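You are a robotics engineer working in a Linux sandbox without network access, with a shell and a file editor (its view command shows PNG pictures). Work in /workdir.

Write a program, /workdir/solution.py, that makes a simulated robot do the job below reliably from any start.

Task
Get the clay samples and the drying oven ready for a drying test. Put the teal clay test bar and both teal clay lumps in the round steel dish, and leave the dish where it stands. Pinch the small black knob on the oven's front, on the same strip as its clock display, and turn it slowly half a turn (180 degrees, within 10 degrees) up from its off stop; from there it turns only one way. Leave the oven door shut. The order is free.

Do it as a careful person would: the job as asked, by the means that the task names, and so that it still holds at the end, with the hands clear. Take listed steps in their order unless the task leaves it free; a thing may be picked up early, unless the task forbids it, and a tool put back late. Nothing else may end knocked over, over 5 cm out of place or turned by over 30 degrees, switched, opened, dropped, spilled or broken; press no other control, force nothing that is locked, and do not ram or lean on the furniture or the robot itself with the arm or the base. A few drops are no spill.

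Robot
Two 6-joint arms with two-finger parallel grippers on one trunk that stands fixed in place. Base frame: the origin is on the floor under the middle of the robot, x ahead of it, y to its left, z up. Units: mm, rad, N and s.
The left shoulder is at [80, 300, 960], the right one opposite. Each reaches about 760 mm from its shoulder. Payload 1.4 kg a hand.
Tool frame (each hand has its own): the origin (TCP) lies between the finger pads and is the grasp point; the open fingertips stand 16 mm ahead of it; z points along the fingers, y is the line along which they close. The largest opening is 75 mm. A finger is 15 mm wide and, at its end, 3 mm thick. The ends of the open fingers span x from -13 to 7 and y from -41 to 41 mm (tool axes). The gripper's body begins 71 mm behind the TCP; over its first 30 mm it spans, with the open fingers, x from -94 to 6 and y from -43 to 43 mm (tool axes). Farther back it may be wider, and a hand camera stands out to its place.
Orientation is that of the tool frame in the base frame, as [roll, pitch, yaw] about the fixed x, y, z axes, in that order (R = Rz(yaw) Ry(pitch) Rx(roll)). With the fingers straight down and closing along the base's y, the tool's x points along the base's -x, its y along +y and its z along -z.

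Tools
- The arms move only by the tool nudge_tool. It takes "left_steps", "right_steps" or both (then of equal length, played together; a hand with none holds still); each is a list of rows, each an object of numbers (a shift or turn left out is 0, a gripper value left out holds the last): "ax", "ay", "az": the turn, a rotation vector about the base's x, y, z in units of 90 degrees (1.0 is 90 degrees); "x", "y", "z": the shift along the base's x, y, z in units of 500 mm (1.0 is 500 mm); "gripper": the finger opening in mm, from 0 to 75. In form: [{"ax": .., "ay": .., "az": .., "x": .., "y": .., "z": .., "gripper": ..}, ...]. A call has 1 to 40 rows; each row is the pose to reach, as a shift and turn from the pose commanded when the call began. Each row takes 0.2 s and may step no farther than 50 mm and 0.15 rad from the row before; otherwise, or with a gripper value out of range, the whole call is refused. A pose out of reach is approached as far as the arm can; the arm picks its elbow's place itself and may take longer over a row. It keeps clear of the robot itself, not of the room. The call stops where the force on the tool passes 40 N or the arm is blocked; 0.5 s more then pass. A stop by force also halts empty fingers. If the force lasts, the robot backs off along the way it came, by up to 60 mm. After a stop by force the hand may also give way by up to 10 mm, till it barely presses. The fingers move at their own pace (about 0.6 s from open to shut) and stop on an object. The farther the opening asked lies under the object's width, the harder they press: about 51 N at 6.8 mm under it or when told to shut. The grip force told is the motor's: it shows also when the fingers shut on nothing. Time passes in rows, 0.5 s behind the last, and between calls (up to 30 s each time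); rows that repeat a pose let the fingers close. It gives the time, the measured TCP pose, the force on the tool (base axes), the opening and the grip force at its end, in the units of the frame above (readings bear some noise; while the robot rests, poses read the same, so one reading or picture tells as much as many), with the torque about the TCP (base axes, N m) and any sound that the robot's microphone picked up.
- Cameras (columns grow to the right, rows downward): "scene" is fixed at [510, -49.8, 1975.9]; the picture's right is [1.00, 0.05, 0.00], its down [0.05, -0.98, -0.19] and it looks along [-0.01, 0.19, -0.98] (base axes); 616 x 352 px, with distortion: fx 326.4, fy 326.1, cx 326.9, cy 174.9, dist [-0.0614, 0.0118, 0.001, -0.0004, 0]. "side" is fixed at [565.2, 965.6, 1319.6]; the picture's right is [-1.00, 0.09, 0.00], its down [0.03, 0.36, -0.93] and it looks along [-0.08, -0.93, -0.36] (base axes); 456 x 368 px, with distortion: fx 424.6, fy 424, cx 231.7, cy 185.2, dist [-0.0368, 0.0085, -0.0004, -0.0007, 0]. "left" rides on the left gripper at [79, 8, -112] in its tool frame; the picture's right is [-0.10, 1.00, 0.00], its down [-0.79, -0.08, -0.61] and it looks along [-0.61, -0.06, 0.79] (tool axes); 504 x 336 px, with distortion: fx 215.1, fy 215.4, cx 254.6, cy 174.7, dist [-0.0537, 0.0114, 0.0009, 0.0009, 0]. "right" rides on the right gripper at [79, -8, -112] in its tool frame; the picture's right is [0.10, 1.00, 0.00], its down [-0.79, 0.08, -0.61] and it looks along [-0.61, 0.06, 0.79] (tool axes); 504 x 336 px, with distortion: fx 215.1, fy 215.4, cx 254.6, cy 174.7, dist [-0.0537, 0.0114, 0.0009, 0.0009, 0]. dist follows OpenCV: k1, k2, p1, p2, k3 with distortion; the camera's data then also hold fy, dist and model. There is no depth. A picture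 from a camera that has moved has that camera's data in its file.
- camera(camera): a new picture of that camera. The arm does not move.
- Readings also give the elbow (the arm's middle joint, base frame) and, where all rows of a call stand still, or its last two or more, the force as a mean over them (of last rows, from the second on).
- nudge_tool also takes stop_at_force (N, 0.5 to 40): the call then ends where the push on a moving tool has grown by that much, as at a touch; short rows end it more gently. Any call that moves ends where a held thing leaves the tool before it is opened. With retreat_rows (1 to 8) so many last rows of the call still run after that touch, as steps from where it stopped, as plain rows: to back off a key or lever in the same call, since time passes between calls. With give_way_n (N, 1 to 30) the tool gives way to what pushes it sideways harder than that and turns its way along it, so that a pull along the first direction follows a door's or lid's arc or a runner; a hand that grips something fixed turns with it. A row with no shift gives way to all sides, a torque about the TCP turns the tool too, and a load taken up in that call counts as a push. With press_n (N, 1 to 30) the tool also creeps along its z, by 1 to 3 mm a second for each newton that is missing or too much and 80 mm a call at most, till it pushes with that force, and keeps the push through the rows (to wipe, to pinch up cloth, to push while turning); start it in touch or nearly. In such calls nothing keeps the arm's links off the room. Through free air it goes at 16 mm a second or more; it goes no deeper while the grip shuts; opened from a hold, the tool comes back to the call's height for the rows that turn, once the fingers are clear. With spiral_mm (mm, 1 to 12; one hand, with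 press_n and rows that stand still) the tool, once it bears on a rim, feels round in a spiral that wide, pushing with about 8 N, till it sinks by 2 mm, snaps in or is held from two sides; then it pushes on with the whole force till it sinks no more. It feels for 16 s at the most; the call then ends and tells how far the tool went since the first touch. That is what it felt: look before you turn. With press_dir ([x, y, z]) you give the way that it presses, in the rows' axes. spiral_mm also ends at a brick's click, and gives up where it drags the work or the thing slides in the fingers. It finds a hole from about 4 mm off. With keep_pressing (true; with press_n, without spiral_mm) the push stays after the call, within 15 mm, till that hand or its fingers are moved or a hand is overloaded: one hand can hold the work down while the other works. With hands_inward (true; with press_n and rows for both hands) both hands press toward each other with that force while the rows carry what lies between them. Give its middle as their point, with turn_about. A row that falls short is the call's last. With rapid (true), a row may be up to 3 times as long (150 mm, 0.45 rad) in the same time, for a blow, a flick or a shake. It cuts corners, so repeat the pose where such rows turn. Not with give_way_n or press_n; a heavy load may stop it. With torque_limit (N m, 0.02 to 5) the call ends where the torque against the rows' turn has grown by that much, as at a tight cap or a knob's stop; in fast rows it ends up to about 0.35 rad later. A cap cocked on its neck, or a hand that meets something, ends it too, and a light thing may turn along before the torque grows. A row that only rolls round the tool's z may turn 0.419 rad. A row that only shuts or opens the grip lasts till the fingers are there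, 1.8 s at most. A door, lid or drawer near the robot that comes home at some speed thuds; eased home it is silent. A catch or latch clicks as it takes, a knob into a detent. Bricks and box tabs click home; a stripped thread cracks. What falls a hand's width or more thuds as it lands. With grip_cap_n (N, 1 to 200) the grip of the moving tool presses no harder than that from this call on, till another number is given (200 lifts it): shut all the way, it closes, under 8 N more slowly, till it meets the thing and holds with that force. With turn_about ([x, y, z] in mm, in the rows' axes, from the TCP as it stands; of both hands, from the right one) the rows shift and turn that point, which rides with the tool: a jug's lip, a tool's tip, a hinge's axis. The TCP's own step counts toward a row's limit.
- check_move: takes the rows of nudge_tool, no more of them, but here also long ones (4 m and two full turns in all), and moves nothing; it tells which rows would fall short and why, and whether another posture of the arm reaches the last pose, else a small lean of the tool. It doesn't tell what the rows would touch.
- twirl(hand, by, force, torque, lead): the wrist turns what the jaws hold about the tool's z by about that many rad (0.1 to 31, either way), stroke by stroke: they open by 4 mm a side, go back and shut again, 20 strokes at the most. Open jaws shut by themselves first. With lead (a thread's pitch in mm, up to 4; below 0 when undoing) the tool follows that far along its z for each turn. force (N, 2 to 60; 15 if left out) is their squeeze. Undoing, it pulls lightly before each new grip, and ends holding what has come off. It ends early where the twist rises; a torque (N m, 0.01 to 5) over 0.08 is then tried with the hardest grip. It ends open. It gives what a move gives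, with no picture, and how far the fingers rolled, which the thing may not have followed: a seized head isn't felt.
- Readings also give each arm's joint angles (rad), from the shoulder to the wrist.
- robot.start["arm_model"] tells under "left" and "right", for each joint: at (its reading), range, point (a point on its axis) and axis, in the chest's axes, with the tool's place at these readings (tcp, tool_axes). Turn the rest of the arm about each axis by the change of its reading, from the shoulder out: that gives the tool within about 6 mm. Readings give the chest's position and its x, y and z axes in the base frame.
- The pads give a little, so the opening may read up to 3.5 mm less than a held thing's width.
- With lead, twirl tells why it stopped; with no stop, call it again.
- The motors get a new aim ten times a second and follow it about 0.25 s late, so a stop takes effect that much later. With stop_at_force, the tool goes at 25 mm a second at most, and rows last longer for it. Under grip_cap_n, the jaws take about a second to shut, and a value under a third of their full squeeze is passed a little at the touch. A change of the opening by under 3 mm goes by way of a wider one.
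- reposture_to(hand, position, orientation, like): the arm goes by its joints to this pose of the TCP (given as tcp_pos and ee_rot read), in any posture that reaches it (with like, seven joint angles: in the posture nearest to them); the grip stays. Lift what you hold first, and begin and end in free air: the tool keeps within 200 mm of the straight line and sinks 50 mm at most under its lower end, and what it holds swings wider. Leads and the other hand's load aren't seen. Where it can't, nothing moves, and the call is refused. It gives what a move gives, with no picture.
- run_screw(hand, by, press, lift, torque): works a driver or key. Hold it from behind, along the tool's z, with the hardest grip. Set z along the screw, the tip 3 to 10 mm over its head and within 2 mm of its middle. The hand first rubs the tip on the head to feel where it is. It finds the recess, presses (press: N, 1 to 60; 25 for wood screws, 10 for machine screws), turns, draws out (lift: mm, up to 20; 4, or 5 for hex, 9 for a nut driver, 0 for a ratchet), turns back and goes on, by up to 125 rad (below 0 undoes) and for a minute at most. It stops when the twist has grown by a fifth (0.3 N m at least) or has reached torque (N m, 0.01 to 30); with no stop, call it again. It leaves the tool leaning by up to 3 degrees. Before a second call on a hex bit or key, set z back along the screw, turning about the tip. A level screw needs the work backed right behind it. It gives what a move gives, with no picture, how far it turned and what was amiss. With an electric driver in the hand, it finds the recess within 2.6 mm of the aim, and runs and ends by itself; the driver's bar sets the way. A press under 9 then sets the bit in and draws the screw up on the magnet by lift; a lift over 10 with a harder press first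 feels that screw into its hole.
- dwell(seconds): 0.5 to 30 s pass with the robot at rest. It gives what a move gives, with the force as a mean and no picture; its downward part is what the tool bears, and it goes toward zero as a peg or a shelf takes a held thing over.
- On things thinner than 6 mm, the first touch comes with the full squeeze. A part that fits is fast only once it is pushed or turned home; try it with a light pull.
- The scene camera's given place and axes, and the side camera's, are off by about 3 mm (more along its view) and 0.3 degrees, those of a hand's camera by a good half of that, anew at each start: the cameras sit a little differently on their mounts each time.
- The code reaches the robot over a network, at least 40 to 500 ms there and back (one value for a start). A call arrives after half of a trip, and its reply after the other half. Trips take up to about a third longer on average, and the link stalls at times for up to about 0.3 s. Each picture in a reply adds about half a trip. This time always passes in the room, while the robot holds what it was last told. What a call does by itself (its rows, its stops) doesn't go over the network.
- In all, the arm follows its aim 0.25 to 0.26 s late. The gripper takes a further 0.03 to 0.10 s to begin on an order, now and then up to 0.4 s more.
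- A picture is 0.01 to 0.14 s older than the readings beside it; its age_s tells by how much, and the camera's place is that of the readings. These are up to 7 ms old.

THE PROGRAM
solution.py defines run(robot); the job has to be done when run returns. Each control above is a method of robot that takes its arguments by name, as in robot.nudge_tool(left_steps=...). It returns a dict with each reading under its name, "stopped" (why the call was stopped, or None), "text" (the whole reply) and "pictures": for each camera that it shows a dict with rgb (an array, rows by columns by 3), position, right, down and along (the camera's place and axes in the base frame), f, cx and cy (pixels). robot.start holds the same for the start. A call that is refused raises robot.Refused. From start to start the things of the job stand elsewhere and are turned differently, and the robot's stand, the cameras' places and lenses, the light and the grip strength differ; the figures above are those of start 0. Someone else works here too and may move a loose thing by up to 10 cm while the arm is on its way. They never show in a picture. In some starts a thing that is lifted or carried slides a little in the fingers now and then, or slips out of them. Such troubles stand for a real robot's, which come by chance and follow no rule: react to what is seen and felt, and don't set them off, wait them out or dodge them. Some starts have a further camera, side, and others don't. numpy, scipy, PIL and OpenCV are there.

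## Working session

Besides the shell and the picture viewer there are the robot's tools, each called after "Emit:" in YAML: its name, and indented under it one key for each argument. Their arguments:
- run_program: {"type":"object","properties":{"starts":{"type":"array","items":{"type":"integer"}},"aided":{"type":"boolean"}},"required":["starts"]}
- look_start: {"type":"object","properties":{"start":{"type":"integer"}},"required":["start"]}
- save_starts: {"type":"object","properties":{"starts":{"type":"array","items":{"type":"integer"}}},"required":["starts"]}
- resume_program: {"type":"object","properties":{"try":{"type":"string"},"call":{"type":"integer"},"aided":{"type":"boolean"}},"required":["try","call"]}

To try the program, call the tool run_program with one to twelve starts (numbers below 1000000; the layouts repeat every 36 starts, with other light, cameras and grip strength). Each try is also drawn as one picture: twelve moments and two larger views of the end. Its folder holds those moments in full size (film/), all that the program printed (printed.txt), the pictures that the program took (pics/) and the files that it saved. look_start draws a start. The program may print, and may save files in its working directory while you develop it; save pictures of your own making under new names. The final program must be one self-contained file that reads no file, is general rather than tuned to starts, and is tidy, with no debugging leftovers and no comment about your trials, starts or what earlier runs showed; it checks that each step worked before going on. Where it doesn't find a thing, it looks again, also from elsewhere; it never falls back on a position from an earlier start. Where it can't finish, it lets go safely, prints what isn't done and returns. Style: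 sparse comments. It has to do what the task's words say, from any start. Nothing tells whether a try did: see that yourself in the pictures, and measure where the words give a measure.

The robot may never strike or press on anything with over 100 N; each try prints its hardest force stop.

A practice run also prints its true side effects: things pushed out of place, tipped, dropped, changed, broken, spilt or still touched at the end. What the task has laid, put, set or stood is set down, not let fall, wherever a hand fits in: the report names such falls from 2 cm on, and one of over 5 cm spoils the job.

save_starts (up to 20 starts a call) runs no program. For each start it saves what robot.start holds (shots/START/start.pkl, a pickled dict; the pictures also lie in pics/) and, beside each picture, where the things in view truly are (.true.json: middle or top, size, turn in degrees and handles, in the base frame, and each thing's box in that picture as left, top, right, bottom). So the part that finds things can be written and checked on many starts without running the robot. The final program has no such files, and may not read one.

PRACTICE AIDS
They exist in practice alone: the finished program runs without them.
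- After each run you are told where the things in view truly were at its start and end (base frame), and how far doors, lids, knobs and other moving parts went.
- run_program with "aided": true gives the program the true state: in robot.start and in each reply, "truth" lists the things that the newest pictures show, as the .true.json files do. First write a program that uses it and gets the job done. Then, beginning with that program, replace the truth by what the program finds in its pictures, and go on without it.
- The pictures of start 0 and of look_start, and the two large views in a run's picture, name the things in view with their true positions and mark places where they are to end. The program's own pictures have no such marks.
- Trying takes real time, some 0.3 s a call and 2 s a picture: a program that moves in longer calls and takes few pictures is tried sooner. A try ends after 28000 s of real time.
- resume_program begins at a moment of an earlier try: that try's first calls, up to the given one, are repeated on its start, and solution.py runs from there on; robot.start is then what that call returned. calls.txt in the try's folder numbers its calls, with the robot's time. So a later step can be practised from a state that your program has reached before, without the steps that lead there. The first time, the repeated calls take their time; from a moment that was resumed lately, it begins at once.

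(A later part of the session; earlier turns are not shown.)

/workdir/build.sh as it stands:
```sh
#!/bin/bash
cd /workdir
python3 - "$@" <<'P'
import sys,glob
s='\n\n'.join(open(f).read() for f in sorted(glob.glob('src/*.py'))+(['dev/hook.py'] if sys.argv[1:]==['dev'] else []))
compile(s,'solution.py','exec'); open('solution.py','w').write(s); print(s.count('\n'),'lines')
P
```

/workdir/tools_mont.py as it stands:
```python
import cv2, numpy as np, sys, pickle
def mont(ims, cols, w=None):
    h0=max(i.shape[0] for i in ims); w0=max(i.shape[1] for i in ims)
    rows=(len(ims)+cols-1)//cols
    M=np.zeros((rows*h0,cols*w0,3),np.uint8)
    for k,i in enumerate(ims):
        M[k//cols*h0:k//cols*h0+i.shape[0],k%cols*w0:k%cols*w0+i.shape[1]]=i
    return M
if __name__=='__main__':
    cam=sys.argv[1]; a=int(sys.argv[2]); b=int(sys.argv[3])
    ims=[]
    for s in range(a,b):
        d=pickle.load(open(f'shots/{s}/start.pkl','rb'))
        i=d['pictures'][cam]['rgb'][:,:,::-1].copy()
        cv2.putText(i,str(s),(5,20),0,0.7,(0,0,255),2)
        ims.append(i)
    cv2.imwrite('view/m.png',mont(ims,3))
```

```bash
cd /workdir && cat dev/hook.py dev/common.py
```

```text
import pickle, sys, time, traceback
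np.set_printoptions(precision=1, suppress=True, linewidth=200)
class Spy:
    def __init__(s, robot):
        s.r, s.start, s.Refused, s.log, s.n, s.truth, s.clock = robot, robot.start, robot.Refused, [('start', None, robot.start)], 0, {}, 0
        s.note(robot.start)
    def note(s, rd):
        s.clock = rd.get('clock', s.clock)
        k = 0
        for t in rd.get('truth') or []:
            n = t['name']
            if n == 'clay lump': n += str(k); k += 1
            s.truth[n] = t
    def __getattr__(s, name):
        def call(**kw):
            rd = getattr(s.r, name)(**kw); s.n += 1
            s.log.append((name, kw, {k: v for k, v in rd.items() if k != 'text'})); s.note(rd)
            if name == 'nudge_tool':
                h = 'left' if 'left_steps' in kw else 'right'
                if VERBOSE or rd['stopped']: print('      #%d t%.0f %s rows %d tcp' % (s.n, s.clock, h[0], len(kw[h + '_steps'])), np.array(rd[h + '_tcp_pos']), 'F', np.array(rd[h + '_ft_force']), 'w', rd[h + '_gripper_width'], rd[h + '_finger_force'], rd['stopped'] or '', rd.get('sounds', '') or '')
            return rd
        return call
VERBOSE = True
def short(x):
    if isinstance(x, Arm): return x.hand
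    if isinstance(x, View): return 'view:' + x.name
    if isinstance(x, Transfer): return 'T(%.1f %s %s t%.0f l%.0f s%d o%d h%.0f %s)' % (x.merit, x.name, x.hand, *np.degrees(x.hold[:2]), *x.hold[2:], np.degrees(x.heading), x.spot)
    if isinstance(x, dict): return '{' + ' '.join('%s:%s' % (str(k)[:4], short(v)) for k, v in sorted(x.items())) + '}'
    if isinstance(x, (float, np.floating)): return '%.2f' % x
    if isinstance(x, (list, tuple)): return '[' + ' '.join(map(short, x)) + ']'
    if isinstance(x, np.ndarray) and x.ndim > 1: return 'arr'
    if isinstance(x, Belief): return ''
    return str(x)
def trace(owner, name, before=True, after=None):
    f = owner[name] if isinstance(owner, dict) else getattr(owner, name)
    def g(*a, **k):
        args = ' '.join(short(x) for x in (a if isinstance(owner, dict) else a[1:]))
        if before: print('#%d t%.0f %s(%s)' % (SPY.n, SPY.clock, name, args))
        r = f(*a, **k)
        if not before or r is not None or after: print('   #%d %s(%s) -> %s %s' % (SPY.n, name, args, short(r), after(*a) if after else ''))
        return r
    if isinstance(owner, dict): owner[name] = g
    else: setattr(owner, name, g)
def truths(*a):
    return 'TRUE ' + ' '.join('%s%s' % (n.split()[-1], t['centre'] + [t.get('yaw'), t.get('tilt')] if 'dial' not in n else t.get('now')) for n, t in SPY.truth.items())
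def stock(job, *a):
    return short({n: job.belief[n] * (1, 1, 57.3) for n in job.belief.known}) + ' in ' + short(job.contents) + '\n      ' + truths()
for n in ('calibrate', 'park', 'recover', 'turn_knob', 'let_go', 'drag', 'look_out'):
    if hasattr(Job, n): trace(Job, n)
for n in ('survey', 'pick', 'set_down'): trace(Job, n, True, stock)
trace(Job, 'read_knob', False, truths)
trace(Job, 'check_dish', False)
trace(Belief, 'observe', False, lambda b, v: ('off %s tcp %s' % (np.degrees(b.offset(v.name)), forward(v.name, v.joints[v.name] + b.offset(v.name))[0] - forward(v.name, v.joints[v.name])[0])) if v.name in HANDS else '')
trace(Arm, 'settle', False, lambda a, p, *r: 'err %s lead %s' % (a.pose[0] - p, np.degrees(a.lead).T.ravel()))
for n in ('find_dish', 'find_clay', 'plan_strokes'): trace(globals(), n, False)
if 'knob_angle' not in globals():
    def knob_angle(belief, view):
        return np.radians([t for n, t in SPY.truth.items() if 'dial' in n][0]['now'])
real_run = run
def run(robot):
    global SPY
    out = sys.stdout
    if not globals().get('REPLAY'): sys.stdout = open('trace.txt', 'w')
    SPY = Spy(robot); t = time.process_time()
    try:
        real_run(SPY)
    except Exception:
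        traceback.print_exc(file=sys.stdout); print(traceback.format_exc()[-300:], file=out)
    finally:
        print('END calls %d clock %.0f cpu %.0f' % (SPY.n, SPY.clock, time.process_time() - t)); sys.stdout.flush(); sys.stdout = out
        if not globals().get('REPLAY'): pickle.dump(SPY.log, open('log.pkl', 'wb'))
import sys,glob,os,pickle,json
sys.path.insert(0,'/workdir/dev'); sys.path.insert(0,'/workdir')
import numpy as np
np.set_printoptions(precision=2,suppress=True,linewidth=170)
from cam import shot
from tools_mont import mont
SRC='\n\n'.join(open(f).read() for f in sorted(glob.glob('/workdir/src/*.py')))
exec(compile(SRC,'SRC','exec'))
def truth_places(T):
    out={};k=0
    for t in T:
        c=t['centre']
        if 'dial' in t['name']: out['oven']=np.array([t['pivot'][0],t['pivot'][1],np.arctan2(t['axis'][1],t['axis'][0])])
        elif 'test bar' in t['name']: out['bar']=np.array([c[0],c[1],np.radians(t['yaw'])])
        elif 'dish' in t['name']: out['dish']=np.array([c[0],c[1],0.])
        elif 'lump' in t['name']: out[LUMPS[k]]=np.array([c[0],c[1],0.]); k+=1
    return out
ALL=sorted(int(s) for s in os.listdir('/workdir/shots'))
def rd_joints(h,rd):
    j=rd[h+"_joint angles"]; s=1 if h=="right" else -1
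    return np.array([s*j[0],j[1],j[3],j[4],-s*(j[5]-np.pi/2),s*j[6]])
def mkview(name,pic,st): return View(name,pic,{h:rd_joints(h,st) for h in HANDS},{h:st[h+'_gripper_width'] for h in HANDS},dict.fromkeys(HANDS))
def drawfit(b,v,scale=1):
    im=v.rgb[:,:,::-1].copy(); fr=b.free_pixels(v); im[fr<.5]=im[fr<.5]*.6+(90,0,0); im=cv2.resize(im.clip(0,255).astype(np.uint8),None,fx=scale,fy=scale)
    m=b.linearise(v,b.x,4)
    if m is not None:
        for u in m[0]: cv2.circle(im,tuple(((u+.5)*scale).astype(int).tolist()),1 if scale>1 else 0,(0,0,255),-1)
    return im
def pics(run):
    log=pickle.load(open(f'/workdir/runs/{run}/log.pkl','rb'))
    for k,(tag,rd) in enumerate(log):
        if 'left_tcp_pos' in rd: st=rd
        for h in('left','right'):
            if tag.startswith('pic '+h): yield h,rd['pictures'][h],st
```

```bash
cd /workdir && ./build.sh dev && ls runs/009_start11/pics | head -50 && cat tools_mont.py && cat dev/cam.py
```

```text
1315 lines
000_left.json
000_left.png
000_right.json
000_right.png
000_scene.json
000_scene.png
000_side.json
000_side.png
001_scene.json
001_scene.png
005_scene.json
005_scene.png
008_left.json
008_left.png
010_left.json
010_left.png
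013_left.json
013_left.png
023_left.json
023_left.png
033_scene.json
033_scene.png
036_right.json
036_right.png
038_right.json
038_right.png
040_right.json
040_right.png
052_scene.json
052_scene.png
054_left.json
054_left.png
063_left.json
063_left.png
071_scene.json
071_scene.png
074_right.json
074_right.png
085_right.json
085_right.png
098_scene.json
098_scene.png
100_left.json
100_left.png
109_left.json
109_left.png
122_scene.json
122_scene.png
124_right.json
124_right.png
import cv2, numpy as np, sys, pickle
def mont(ims, cols, w=None):
    h0=max(i.shape[0] for i in ims); w0=max(i.shape[1] for i in ims)
    rows=(len(ims)+cols-1)//cols
    M=np.zeros((rows*h0,cols*w0,3),np.uint8)
    for k,i in enumerate(ims):
        M[k//cols*h0:k//cols*h0+i.shape[0],k%cols*w0:k%cols*w0+i.shape[1]]=i
    return M
if __name__=='__main__':
    cam=sys.argv[1]; a=int(sys.argv[2]); b=int(sys.argv[3])
    ims=[]
    for s in range(a,b):
        d=pickle.load(open(f'shots/{s}/start.pkl','rb'))
        i=d['pictures'][cam]['rgb'][:,:,::-1].copy()
        cv2.putText(i,str(s),(5,20),0,0.7,(0,0,255),2)
        ims.append(i)
    cv2.imwrite('view/m.png',mont(ims,3))
import numpy as np, cv2, pickle, json
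def project(c,P):
    P=np.asarray(P,float)-c['position']
    z=P@c['along']; z=np.where(z>1,z,np.nan)
    x=(P@c['right'])/z; y=(P@c['down'])/z
    k1,k2,p1,p2,k3=c['dist']; r2=x*x+y*y
    g=1+r2*(k1+r2*(k2+r2*k3))
    xd=x*g+2*p1*x*y+p2*(r2+2*x*x); yd=y*g+p1*(r2+2*y*y)+2*p2*x*y
    return np.stack([c['f']*xd+c['cx'],c['fy']*yd+c['cy']],-1)
def rays(c,uv):
    K=np.array([[c['f'],0,c['cx']],[0,c['fy'],c['cy']],[0,0,1]])
    n=cv2.undistortPointsIter(np.asarray(uv,float).reshape(-1,1,2),K,np.asarray(c['dist'],float),None,None,(3,30,1e-9)).reshape(-1,2)
    d=n[:,:1]*c['right']+n[:,1:]*c['down']+c['along']
    return d/np.linalg.norm(d,axis=1)[:,None]
def sample(c,P,img=None):
    uv=np.nan_to_num(project(c,P),nan=-99).astype(np.float32)
    im=(c['rgb'] if img is None else img).astype(np.float32)
    o=cv2.remap(im,uv[...,0],uv[...,1],cv2.INTER_CUBIC,borderMode=cv2.BORDER_CONSTANT,borderValue=(np.nan,)*3)
    return o
def shot(s):
    d=pickle.load(open(f'/workdir/shots/{s}/start.pkl','rb'))
    T={}
    for c in ['scene','side','left','right']:
        try: j=json.load(open(f'/workdir/shots/{s}/pics/000_{c}.true.json'))
        except FileNotFoundError: continue
        for th in j['things']: T[(th['name'],tuple(th['centre']))]=th
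    T=list(T.values())
    return d,T
def oven_frame(T):
    k=[t for t in T if 'dial' in t['name']][0]
    a=np.array(k['axis']);a/=np.linalg.norm(a)
    R=np.array([a,np.cross([0,0,1],a),[0,0,1]]).T
    o=np.array(k['pivot']);o[2]=0
    return o,R
```

Emit:
run_program:
  starts: [0,1,3,4]
  aided: true

```text
start 0: the program ran to its end; ended at 304 s after 142 calls; force stops 0; side effects: none; picture: runs/010_start0/film.png
truly, at the start (base frame, mm): clay test bar middle [668.0, 248.0, 912.0], turned -40.0 degrees; steel parts dish middle [623.0, 13.0, 921.0], turned -36.0 degrees; clay lump middle [560.0, 253.0, 909.0], turned -79.0 degrees; clay lump middle [607.0, 454.0, 910.0], turned 19.0 degrees; drying oven heat dial middle [704.0, -190.0, 972.0], turned to 0.0 degrees (shut 0.0, open 270.0); bench scale tare button middle [776.0, 470.0, 964.0], slid to -0.0 (shut 0.0, open 2.0)
truly, at the end (base frame, mm): clay test bar middle [633.0, 20.0, 926.0], turned -46.0 degrees; steel parts dish middle [623.0, 13.0, 921.0], turned -36.0 degrees; clay lump middle [560.0, 253.0, 909.0], turned -79.0 degrees; clay lump middle [607.0, 454.0, 910.0], turned 19.0 degrees; drying oven heat dial middle [704.0, -190.0, 972.0], turned to 180.0 degrees (shut 0.0, open 270.0); bench scale tare button middle [776.0, 470.0, 964.0], slid to -0.0 (shut 0.0, open 2.0)
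truly, parts that move: drying oven heat dial turns from 0 (shut) to 270 (open) degrees: 0 at the start, 0 to 180 on the way, 180 at the end; bench scale tare button slides from 0 (shut) to 2 (open) mm: -0 at the start, -0 to -0 on the way, -0 at the end; drying oven door turns from 0 (shut) to 110 (open) degrees: 0 at the start, 0 to 0 on the way, 0 at the end

start 1: the program ran to its end; ended at 230 s after 128 calls; force stops 0; side effects: none; picture: runs/010_start1/film.png
truly, at the start (base frame, mm): clay test bar middle [646.0, 100.0, 912.0], turned -179.0 degrees; steel parts dish middle [584.0, -72.0, 921.0], turned 19.0 degrees; clay lump middle [641.0, 193.0, 909.0], turned 32.0 degrees; clay lump middle [565.0, 203.0, 910.0], turned 156.0 degrees; drying oven heat dial middle [704.0, -190.0, 972.0], turned to 0.0 degrees (shut 0.0, open 270.0); bench scale tare button middle [776.0, 470.0, 964.0], slid to -0.0 (shut 0.0, open 2.0)
truly, at the end (base frame, mm): clay test bar middle [591.0, -52.0, 926.0], turned 161.0 degrees; steel parts dish middle [584.0, -72.0, 921.0], turned 19.0 degrees; clay lump middle [605.0, -106.0, 923.0], turned -15.0 degrees; clay lump middle [553.0, -78.0, 924.0], turned -180.0 degrees; drying oven heat dial middle [704.0, -190.0, 972.0], turned to 179.3 degrees (shut 0.0, open 270.0); bench scale tare button middle [776.0, 470.0, 964.0], slid to -0.0 (shut 0.0, open 2.0)
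truly, parts that move: drying oven heat dial turns from 0 (shut) to 270 (open) degrees: 0 at the start, 0 to 179.8 on the way, 179.3 at the end; bench scale tare button slides from 0 (shut) to 2 (open) mm: -0 at the start, -0 to -0 on the way, -0 at the end; drying oven door turns from 0 (shut) to 110 (open) degrees: 0 at the start, 0 to 0 on the way, 0 at the end

start 3: the program ran to its end; ended at 300 s after 133 calls; force stops 0; side effects: none; picture: runs/010_start3/film.png
truly, at the start (base frame, mm): clay test bar middle [583.0, 104.0, 912.0], turned -157.0 degrees; steel parts dish middle [581.0, -92.0, 921.0], turned -20.0 degrees; clay lump middle [655.0, 350.0, 909.0], turned 9.0 degrees; clay lump middle [667.0, 223.0, 910.0], turned 109.0 degrees; drying oven heat dial middle [704.0, -190.0, 972.0], turned to 0.0 degrees (shut 0.0, open 270.0); bench scale tare button middle [776.0, 470.0, 964.0], slid to -0.0 (shut 0.0, open 2.0)
truly, at the end (base frame, mm): clay test bar middle [575.0, -79.0, 926.0], turned -162.0 degrees; steel parts dish middle [582.0, -90.0, 921.0], turned -18.0 degrees; clay lump middle [569.0, -127.0, 923.0], turned -48.0 degrees; clay lump middle [566.0, -55.0, 929.0], turned 28.0 degrees; drying oven heat dial middle [704.0, -190.0, 972.0], turned to 180.7 degrees (shut 0.0, open 270.0); bench scale tare button middle [776.0, 470.0, 964.0], slid to -0.0 (shut 0.0, open 2.0)
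truly, parts that move: drying oven heat dial turns from 0 (shut) to 270 (open) degrees: 0 at the start, 0 to 180.7 on the way, 180.7 at the end; bench scale tare button slides from 0 (shut) to 2 (open) mm: -0 at the start, -0 to -0 on the way, -0 at the end; drying oven door turns from 0 (shut) to 110 (open) degrees: 0 at the start, 0 to 0 on the way, 0 at the end

start 4: the program ran to its end; ended at 317 s after 150 calls; force stops 0; side effects: none; picture: runs/010_start4/film.png
truly, at the start (base frame, mm): clay test bar middle [538.0, 26.0, 912.0], turned 9.0 degrees; steel parts dish middle [575.0, -222.0, 921.0], turned 8.0 degrees; clay lump middle [646.0, 281.0, 909.0], turned 76.0 degrees; clay lump middle [653.0, 147.0, 910.0], turned 129.0 degrees; drying oven heat dial middle [704.0, -190.0, 972.0], turned to 0.0 degrees (shut 0.0, open 270.0); bench scale tare button middle [776.0, 470.0, 964.0], slid to -0.0 (shut 0.0, open 2.0)
truly, at the end (base frame, mm): clay test bar middle [575.0, -240.0, 926.0], turned 3.0 degrees; steel parts dish middle [574.0, -220.0, 921.0], turned 8.0 degrees; clay lump middle [545.0, -194.0, 923.0], turned 4.0 degrees; clay lump middle [587.0, -191.0, 924.0], turned 95.0 degrees; drying oven heat dial middle [704.0, -190.0, 972.0], turned to 180.2 degrees (shut 0.0, open 270.0); bench scale tare button middle [776.0, 470.0, 964.0], slid to -0.0 (shut 0.0, open 2.0)
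truly, parts that move: drying oven heat dial turns from 0 (shut) to 270 (open) degrees: 0 at the start, 0 to 180.2 on the way, 180.2 at the end; bench scale tare button slides from 0 (shut) to 2 (open) mm: -0 at the start, -0 to -0 on the way, -0 at the end; drying oven door turns from 0 (shut) to 110 (open) degrees: 0 at the start, 0 to 0 on the way, 0 at the end
```

```bash
cd /workdir && cut -c1-260 runs/010_start0/trace.txt | head -150
```

```text
   #1 observe(view:scene) -> {oven:0.78} 
#1 t0 park(left)
      #2 t5 l rows 13 tcp [ 390.9  299.9 1059.2] F [ 2.9 -2.4  3.8] w 74.9 0.1  
#2 t5 park(right)
      #3 t9 r rows 13 tcp [ 392.  -298.8 1061.6] F [ 0.4 -0.3 -0.5] w 74.9 0.0  
#3 t9 survey()
#3 t9 park(left)
#3 t9 park(right)
   #4 find_dish( view:scene) -> [0.75 [627.9  15.8   0. ]] 
   #4 find_clay( view:scene) -> [[True [674.7 250.1   2.5]] [False [564.7 255.5   0. ]] [False [611.7 455.8   0. ]]] 
   #4 observe(view:scene) -> {bar:1.00 dish:0.98 firs:1.00 oven:0.81 seco:0.93} 
   #4 survey() -> None {bar:[673.9 251.5 140.6] dish:[628.6  16.4   0. ] firs:[565.  256.3   0. ] oven:[ 720.2 -187.3    0.2] seco:[610.5 458.2   0. ]} in {}
      TRUE bar[668.0, 248.0, 912.0, -40.0, 0] dish[623.0, 13.0, 921.0, -36.0, 0] lump0[560.0, 253.0, 909.0, -79.0, 22] lump1[607.0, 454.0, 910.0, 19.0, 26] dial0.0 button[776.0, 470.0, 964.0, None, None]
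#4 t9 park(right)
#4 t9 calibrate(left)
#4 t9 look_out(left [648.8 232.5   0. ])
      #5 t16 l rows 11 tcp [ 540.9  230.9 1006.9] F [-8.8  2.3 -4.5] w 74.9 0.0  
   #6 observe(view:left) -> {bar:0.89 dish:0.89 firs:1.00 oven:1.00 seco:0.93} off [ 0.   1.4 -2.5  2.3  1.7  0.5] tcp [ 0.8  5.6 -0.3]
   #6 look_out(left [648.8 232.5   0. ]) -> view:left 
#6 t16 look_out(left [649.2 112.5   0. ])
      #7 t18 l rows 6 tcp [ 540.4  107.4 1010.8] F [1.6 0.3 0.3] w 74.9 0.1  
   #8 observe(view:left) -> {bar:1.00 dish:0.83 firs:0.97 oven:0.98} off [ 0.2  1.4 -2.6  2.6  1.8  1. ] tcp [ 0.9  7.5 -0.7]
   #8 look_out(left [649.2 112.5   0. ]) -> view:left 
#8 t18 pick(left T(14.8 bar left t51 l0 s0 o56 h321 None))
      #9 t22 l rows 10 tcp [638.8 270.9 976.6] F [-10.7  -1.7  -1.9] w 56.2 0.0  
   #10 observe(view:left) -> {bar:0.87 dish:0.85 firs:0.70 oven:0.82} off [ 0.3  1.5 -2.8  3.1  1.7  0.6] tcp [ 0.2  7.6 -4. ]
   #10 settle([639.2 279.3 974.3] arr 3 2) -> 2.87 err [-0.2 -0.2 -2.6] lead [ 0.   0.  -0.3  0.2 -0.4 -0.   0.1  0.5  0.4  0.3  0.3  0.3]
      #11 t25 l rows 7 tcp [662.2 255.1 942.1] F [-3.   0.7  0.9] w 56.2 0.2  
      #12 t27 l rows 5 tcp [664.5 250.  921.9] F [0.3 1.5 0.8] w 56.2 0.1  
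   #12 settle([666.2 257.3 918.3] arr 2.00) -> 1.34 err [-0.6  0.8 -0.9] lead [-0.1  0.2  0.1  0.1 -0.3 -0.   0.2  0.6  0.   0.3  0.4  0.3]
      #13 t28 l rows 3 tcp [665.4 249.6 922. ] F [0.  0.5 2. ] w 29.5 51.3  
      #14 t31 l rows 8 tcp [634.2 271.2 959.1] F [ 4.3  0.1 -1.5] w 29.5 51.1  
   #14 pick(left T(14.8 bar left t51 l0 s0 o56 h321 None)) -> None {dish:[627.8  16.    0. ] firs:[561.8 256.1   0. ] oven:[ 719.4 -187.1    0. ] seco:[607.6 458.9   0. ]} in {}
      TRUE bar[637.0, 267.0, 948.0, -40.0, 3] dish[623.0, 13.0, 921.0, -36.0, 0] lump0[560.0, 253.0, 909.0, -79.0, 22] lump1[607.0, 454.0, 910.0, 19.0, 26] dial0.0 button[776.0, 470.0, 964.0, None, None] door[721.0, -33.0, 1255.0, None, None] scale[920.0, 530.
#14 t31 set_down(left T(14.8 bar left t51 l0 s0 o56 h321 None))
      #15 t35 l rows 16 tcp [627.7  23.9 971.8] F [-15.4   6.6  -5.1] w 29.5 50.7  
   #16 find_dish( view:left) -> [0.19 [622.4  10.3   0. ]] 
   #16 observe(view:left) -> {dish:0.89 oven:0.82} off [ 0.3  1.6 -2.8  3.   2.3  0.6] tcp [ 3.2  9.8 -6.4]
   #16 check_dish(view:left) -> True 
      #17 t37 l rows 3 tcp [626.8  20.2 976.8] F [-15.    6.5  -4.9] w 29.5 50.6  
      #18 t38 l rows 2 tcp [631.6  21.5 984.3] F [-9.  4. -5.] w 29.5 50.7  
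      #19 t40 l rows 3 tcp [630.   19.9 980.6] F [12.7 -5.3  1.8] w 29.5 50.9  
   #19 settle([633.2  30.7 974.3] arr 2.50) -> 1.38 err [ 0.1 -1.2  0.6] lead [-0.  -0.2 -1.1 -0.8 -0.3 -0.   0.1  1.   0.   0.3  0.4  0.2]
      #20 t42 l rows 8 tcp [630.7  20.8 950. ] F [ 6.1 -2.6 -2.2] w 29.5 51.2  
      #21 t44 l rows 4 tcp [629.5  21.5 939. ] F [ 3.8 -1.  -1.2] w 29.5 50.6  
   #21 settle([633.2  30.7 931.3] arr 2.50 2) -> 1.22 err [ 0.6 -0.5  1. ] lead [-0.  -0.5 -0.3 -1.1 -0.3  0.   0.1  1.1  0.1  0.4  0.3  0.2]
#21 t44 let_go(left [ 0.  0. 43.])
      #22 t45 l rows 3 tcp [632.4  20.1 944.6] F [ 0.3 -0.8 -2.4] w 39.6 0.1  
      #23 t48 l rows 7 tcp [636.5  19.5 990.3] F [-15.5   6.4  -4.4] w 39.6 0.2  
   #23 set_down(left T(14.8 bar left t51 l0 s0 o56 h321 None)) -> None {dish:[628.1  16.    0. ] firs:[562.2 255.7   0. ] oven:[ 720.3 -187.4    0. ] seco:[608.1 458.6   0. ]} in {}
      TRUE bar[633.0, 20.0, 926.0, -46.0, 0] dish[623.0, 13.0, 921.0, -36.0, 0] lump0[560.0, 253.0, 909.0, -79.0, 22] lump1[607.0, 454.0, 910.0, 19.0, 26] dial0.0 button[776.0, 470.0, 964.0, None, None] door[721.0, -33.0, 1255.0, None, None] scale[920.0, 530.0
#23 t48 survey()
#23 t48 park(left)
      #24 t52 l rows 16 tcp [ 391.1  289.6 1071.7] F [ 3.5 -2.1  4.8] w 39.6 0.0  
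#24 t52 park(right)
   #25 find_dish( view:scene) -> [0.80 [629.3  16.    0. ]] 
   #25 find_clay( view:scene) -> [[True [645.3  24.    2.4]] [False [613.2 458.    0. ]] [False [567.2 258.    0. ]]] 
   #25 observe(view:scene) -> {dish:1.00 firs:1.00 oven:0.83 seco:1.00} 
   #25 survey() -> None {dish:[629.2  17.   -0. ] firs:[612.3 459.6   0. ] oven:[ 720.3 -187.4   -0. ] seco:[566.3 257.2   0. ]} in {bar:[645.3  24.    2.4]}
      TRUE bar[633.0, 20.0, 926.0, -46.0, 0] dish[623.0, 13.0, 921.0, -36.0, 0] lump0[560.0, 253.0, 909.0, -79.0, 22] lump1[607.0, 454.0, 910.0, 19.0, 26] dial0.0 button[776.0, 470.0, 964.0, None, None] door[721.0, -33.0, 1255.0, None, None] scale[920.0, 530.0
#25 t52 park(right)
#25 t52 pick(left T(8.5 first lump left t45 l0 s0 o70 h15 None))
      #26 t57 l rows 11 tcp [576.  440.7 959.3] F [-9.6 -3.6 -3.2] w 69.5 0.1  
   #27 observe(view:left) -> {} off [ 0.2  1.6 -2.9  3.   2.   0.6] tcp [-1.   8.1 -2.1]
Starting over, as the first lump is no longer where it was.
#27 t57 recover(left)
      #28 t60 l rows 3 tcp [576.1 440.8 959.8] F [ 0.1  0.7 -0.1] w 74.5 0.0  
      #29 t61 l rows 4 tcp [563.9 438.1 987.3] F [ 3.6  1.3 -1.7] w 74.5 0.0  
#29 t61 survey()
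#29 t61 park(left)
      #30 t64 l rows 11 tcp [ 392.5  294.4 1063.9] F [4.  1.3 3.7] w 74.5 0.0  
#30 t64 park(right)
   #31 find_dish( view:scene) -> [0.80 [629.3  16.    0. ]] 
   #31 find_clay( view:scene) -> [[True [643.3  22.    2.4]] [False [567.3 258.    0. ]] [False [613.3 460.    0. ]]] 
   #31 observe(view:scene) -> {dish:1.00 firs:1.00 oven:0.84 seco:1.00} 
   #31 survey() -> None {dish:[629.2  17.1   0. ] firs:[566.5 257.7   0. ] oven:[ 720.3 -187.4   -0. ] seco:[612.4 460.5   0. ]} in {bar:[643.3  22.    2.4]}
      TRUE bar[633.0, 20.0, 926.0, -46.0, 0] dish[623.0, 13.0, 921.0, -36.0, 0] lump0[560.0, 253.0, 909.0, -79.0, 22] lump1[607.0, 454.0, 910.0, 19.0, 26] dial0.0 button[776.0, 470.0, 964.0, None, None] door[721.0, -33.0, 1255.0, None, None] scale[920.0, 530.0
#31 t64 park(right)
#31 t64 pick(left T(7.8 second lump left t45 l0 s0 o70 h15 None))
      #32 t70 l rows 11 tcp [572.5 441.2 969.2] F [-9.3 -3.5 -2. ] w 69.5 0.1  
   #33 observe(view:left) -> {} off [ 0.2  1.6 -2.9  3.   2.   0.6] tcp [-0.8  8.  -2. ]
Starting over, as the second lump is no longer where it was.
#33 t70 recover(left)
      #34 t72 l rows 3 tcp [572.8 440.2 969.5] F [-0.5 -0.2 -0.9] w 74.5 0.1  
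      #35 t74 l rows 3 tcp [567.4 439.3 983.5] F [ 0.  -1.2 -2.3] w 74.5 0.0  
#35 t74 survey()
#35 t74 park(left)
      #36 t77 l rows 11 tcp [ 391.7  292.9 1068.3] F [3.2 0.8 3.6] w 74.5 0.1  
#36 t77 park(right)
   #37 find_dish( view:scene) -> [0.80 [629.4  18.    0. ]] 
   #37 find_clay( view:scene) -> [[True [641.4  22.    2.4]] [False [567.4 258.    0. ]] [False [613.5 460.    0. ]]] 
   #37 observe(view:scene) -> {dish:1.00 firs:1.00 oven:0.84 seco:1.00} 
   #37 survey() -> None {dish:[629.3  17.3   0. ] firs:[566.5 258.    0. ] oven:[ 720.3 -187.4   -0. ] seco:[612.5 461.    0. ]} in {bar:[641.4  22.    2.4]}
      TRUE bar[633.0, 20.0, 926.0, -46.0, 0] dish[623.0, 13.0, 921.0, -36.0, 0] lump0[560.0, 253.0, 909.0, -79.0, 22] lump1[607.0, 454.0, 910.0, 19.0, 26] dial0.0 button[776.0, 470.0, 964.0, None, None] door[721.0, -33.0, 1255.0, None, None] scale[920.0, 530.0
#37 t77 park(right)
#37 t77 pick(left T(7.6 second lump left t45 l0 s0 o70 h15 None))
      #38 t82 l rows 11 tcp [577.2 440.3 965.4] F [-8.8 -2.7 -1.6] w 69.5 0.0  
   #39 observe(view:left) -> {} off [ 0.2  1.6 -2.9  3.   1.9  0.7] tcp [-0.8  8.  -2.1]
Starting over, as the second lump is no longer where it was.
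#39 t82 recover(left)
      #40 t85 l rows 3 tcp [577.4 439.2 965.8] F [-0.7 -0.4  0.4] w 74.5 0.1  
      #41 t86 l rows 3 tcp [569.2 439.3 986.8] F [ 2.1  1.2 -0.8] w 74.5 0.1  
#41 t86 survey()
#41 t86 park(left)
      #42 t90 l rows 11 tcp [ 392.9  293.  1059. ] F [3.5 0.3 2.6] w 74.5 0.2  
#42 t90 park(right)
   #43 find_dish( view:scene) -> [0.81 [629.4  18.    0. ]] 
   #43 find_clay( view:scene) -> [[True [643.4  22.    2.4]] [False [567.5 258.    0. ]] [False [613.6 460.    0. ]]] 
   #43 observe(view:scene) -> {dish:1.00 firs:1.00 oven:0.85 seco:1.00} 
   #43 survey() -> None {dish:[629.3  17.4  -0. ] firs:[566.6 258.2   0. ] oven:[ 720.3 -187.4   -0. ] seco:[612.8 461.5   0. ]} in {bar:[643.4  22.    2.4]}
      TRUE bar[633.0, 20.0, 926.0, -46.0, 0] dish[623.0, 13.0, 921.0, -36.0, 0] lump0[560.0, 253.0, 909.0, -79.0, 22] lump1[607.0, 454.0, 910.0, 19.0, 26] dial0.0 button[776.0, 470.0, 964.0, None, None] door[721.0, -33.0, 1255.0, None, None] scale[920.0, 530.0
#43 t90 park(right)
#43 t90 pick(left T(7.8 second lump left t45 l0 s0 o70 h15 None))
      #44 t95 l rows 11 tcp [573.9 443.2 971.3] F [-9.1 -2.2 -3.2] w 69.5 0.1  
   #45 observe(view:left) -> {} off [ 0.2  1.7 -3.   3.   1.9  0.7] tcp [-0.8  8.  -2. ]
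Starting over, as the second lump is no longer where it was.
#45 t95 recover(left)
      #46 t98 l rows 3 tcp [573.9 443.3 971.9] F [ 0.5 -0.3  0.4] w 74.5 0.0  
      #47 t99 l rows 3 tcp [570.2 442.8 983.8] F [ 3.1  0.2 -0.1] w 74.5 0.1  
#47 t99 survey()
#47 t99 park(left)
      #48 t102 l rows 11 tcp [ 388.9  293.1 1061.8] F [1.4 1.2 2.9] w 74.5 0.2  
#48 t102 park(right)
   #49 find_dish( view:scene) -> [0.81 [629.4  18.    0. ]] 
   #49 find_clay( view:scene) -> [[True [643.4  22.    2.4]] [False [567.6 258.    0. ]] [False [613.7 460.    0. ]]] 
   #49 observe(view:scene) -> {dish:1.00 firs:1.00 oven:0.84 seco:1.00} 
   #49 survey() -> None {dish:[629.3  17.5   0. ] firs:[566.5 258.4   0. ] oven:[ 720.4 -187.4   -0. ] seco:[612.7 462.    0. ]} in {bar:[643.4  22.    2.4]}
      TRUE bar[633.0, 20.0, 926.0, -46.0, 0] dish[623.0, 13.0, 921.0, -36.0, 0] lump0[560.0, 253.0, 909.0, -79.0, 22] lump1[607.0, 454.0, 910.0, 19.0, 26] dial0.0 button[776.0, 470.0, 964.0, None, None] door[721.0, -33.0, 1255.0, None, None] scale[920.0, 530.0
#49 t102 park(right)
#49 t102 pick(left T(7.8 second lump left t45 l0 s0 o70 h15 None))
      #50 t107 l rows 11 tcp [575.4 446.1 963.9] F [-6.5 -2.3 -2.5] w 69.5 0.0  
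   #51 observe(view:left) -> {} off [ 0.2  1.7 -3.   3.   1.9  0.7] tcp [-0.7  8.  -2.1]
Starting over, as the second lump is no longer where it was.
#51 t107 recover(left)
      #52 t110 l rows 3 tcp [575.7 445.1 964.4] F [0.2 0.4 0.7] w 74.5 0.0  
      #53 t112 l rows 4 tcp [567.6 443.4 983.3] F [ 2.7  1.7 -1.9] w 74.5 0.1  
#53 t112 survey()
#53 t112 park(left)
      #54 t114 l rows 11 tcp [ 391.7  291.1 1063.3] F [2.  0.8 3. ] w 74.5 0.0  
#54 t114 park(right)
   #55 find_dish( view:scene) -> [0.81 [629.5  18.    0. ]] 
   #55 find_clay( view:scene) -> [[True [643.5  22.    2.4]] [False [613.8 462.    0. ]] [False [567.6 258.    0. ]]] 
   #55 observe(view:scene) -> {dish:1.00 firs:1.00 oven:0.84 seco:1.00} 
   #55 survey() -> None {dish:[629.4  17.5  -0. ] firs:[612.9 462.3   0. ] oven:[ 720.4 -187.4   -0. ] seco:[566.7 258.5   0. ]} in {bar:[643.5  22.    2.4]}
      TRUE bar[633.0, 20.0, 926.0, -46.0, 0] dish[623.0, 13.0, 921.0, -36.0, 0] lump0[560.0, 253.0, 909.0, -79.0, 22] lump1[607.0, 454.0, 910.0, 19.0, 26] dial0.0 button[776.0, 470.0, 964.0, None, None] door[721.0, -33.0, 1255.0, None, None] scale[920.0, 530.0
#55 t114 park(right)
#55 t114 pick(left T(7.8 first lump left t45 l0 s0 o70 h15 None))
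      #56 t120 l rows 11 tcp [574.1 445.  968.1] F [-5.6 -1.6 -2.4] w 69.5 0.1  
   #57 observe(view:left) -> {} off [ 0.2  1.7 -3.   3.   1.9  0.7] tcp [-0.7  8.  -2.1]
Starting over, as the first lump is no longer where it was.
```

View /workdir/runs/010_start0/film.png

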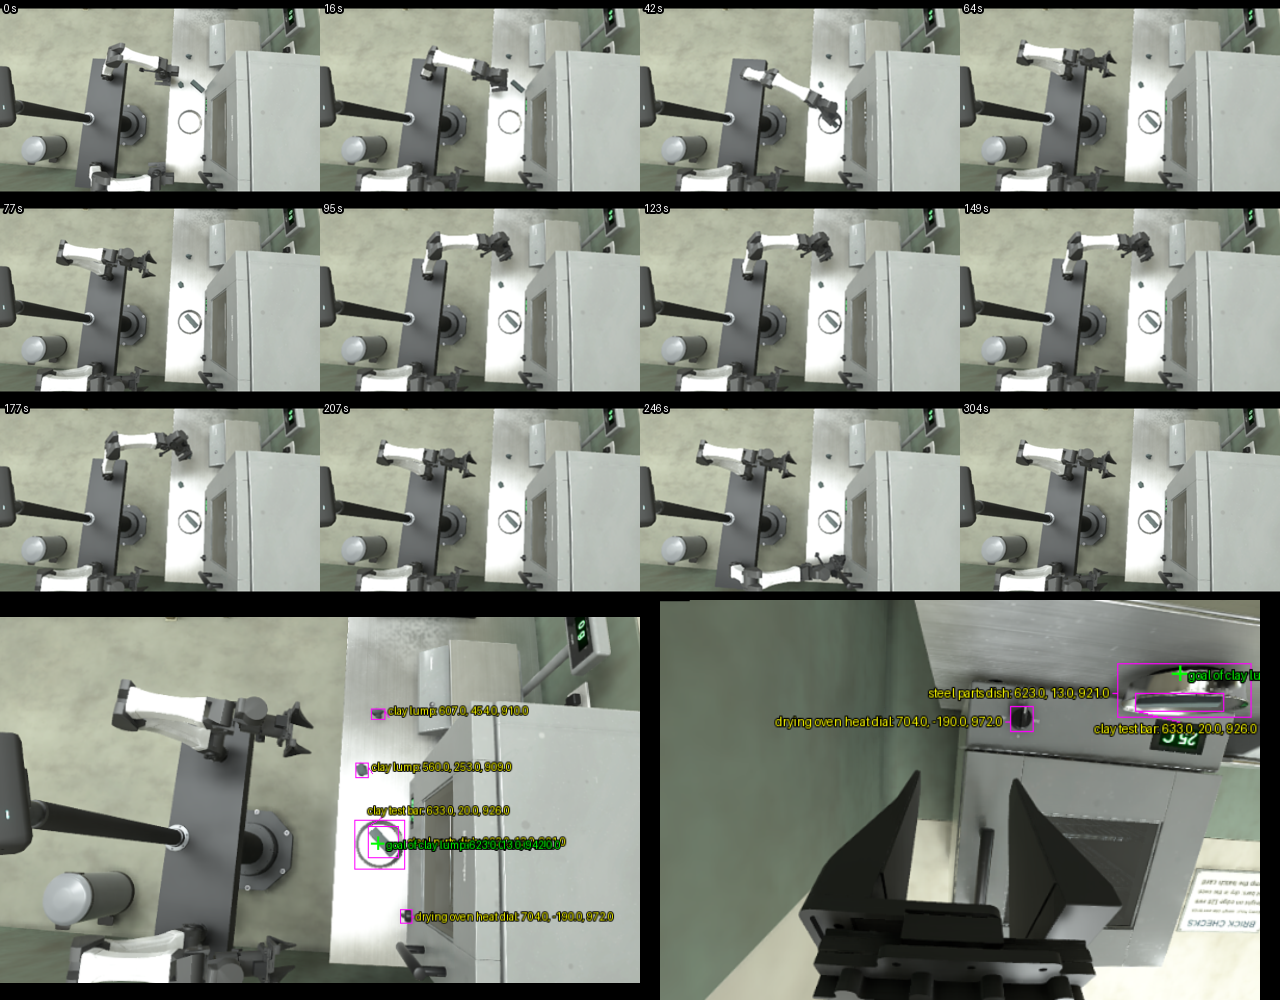

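```bash
cd /workdir && ls runs/010_start0; python3 -c "
import cv2,glob
from tools_mont import mont
fs=sorted(glob.glob('runs/010_start0/pics/*left.png'))
print(fs[:9])
cv2.imwrite('view/m.png',mont([cv2.imread(f) for f in fs[1:7]],3))"; for s in 1 3 4; do echo == $s; grep -E "Starting|END|pick\(.*\)$|plan_strokes|Traceback" runs/010_start$s/trace.txt | cut -c1-200; done
```

```text
calls.txt
film
film.png
log.pkl
pics
printed.txt
solution.py
trace.txt
['runs/010_start0/pics/000_left.png', 'runs/010_start0/pics/008_left.png', 'runs/010_start0/pics/010_left.png', 'runs/010_start0/pics/013_left.png', 'runs/010_start0/pics/021_left.png', 'runs/010_start0/pics/035_left.png', 'runs/010_start0/pics/043_left.png', 'runs/010_start0/pics/051_left.png', 'runs/010_start0/pics/059_left.png']
== 1
#8 t18 pick(left T(15.0 bar left t51 l0 s0 o56 h1 None))
#27 t50 pick(left T(8.6 first lump left t51 l0 s0 o70 h-15 None))
#48 t87 pick(left T(1.6 second lump left t38 l0 s0 o70 h-15 [540.7  73.1  -0.3]))
#71 t125 pick(right T(11.6 first lump right t45 l0 s0 o70 h15 None))
   #89 plan_strokes(<<run_path>.Room object at 0x7f11924e1f60>) -> [9.45 right 1.22 0 -0.52 1.13] 
END calls 128 clock 230 cpu 18
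== 3
#8 t21 pick(left T(15.1 bar left t51 l0 s0 o56 h23 None))
Starting over, as the left arm was stopped: stopped in row 8 (left hand): the held thing left the tool; the commanded pose is now the measured one.
#23 t53 pick(right T(15.3 bar right t51 l0 s0 o56 h22 None))
Starting over, as the right arm was stopped: stopped in row 8 (right hand): the held thing left the tool; the commanded pose is now the measured one.
#37 t78 pick(right T(15.7 bar right t45 l0 s0 o56 h22 None))
#55 t117 pick(left T(-0.8 second lump left t51 l9 s0 o70 h0 None))
#73 t160 pick(left T(6.7 first lump left t45 l0 s0 o70 h0 None))
   #92 plan_strokes(<<run_path>.Room object at 0x7fbe2bc620b0>) -> [7.91 right 1.18 0 -0.61 0.87] 
END calls 133 clock 299 cpu 24
== 4
#8 t21 pick(right T(16.0 bar right t38 l0 s0 o56 h9 None))
#32 t64 pick(left T(1.5 first lump left t38 l0 s0 o70 h0 [538.7  -5.1   0. ]))
#48 t96 pick(right T(11.7 second lump right t30 l0 s0 o70 h30 None))
#67 t137 pick(left T(1.7 first lump left t38 l0 s0 o70 h0 [538.8  -6.5   0. ]))
#85 t174 pick(right T(12.1 first lump right t30 l0 s0 o70 h30 None))
   #102 plan_strokes(<<run_path>.Room object at 0x7fc416969f60>) -> [4.15 right 1.00 3 -1.22 1.13] 
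END calls 150 clock 317 cpu 22
```

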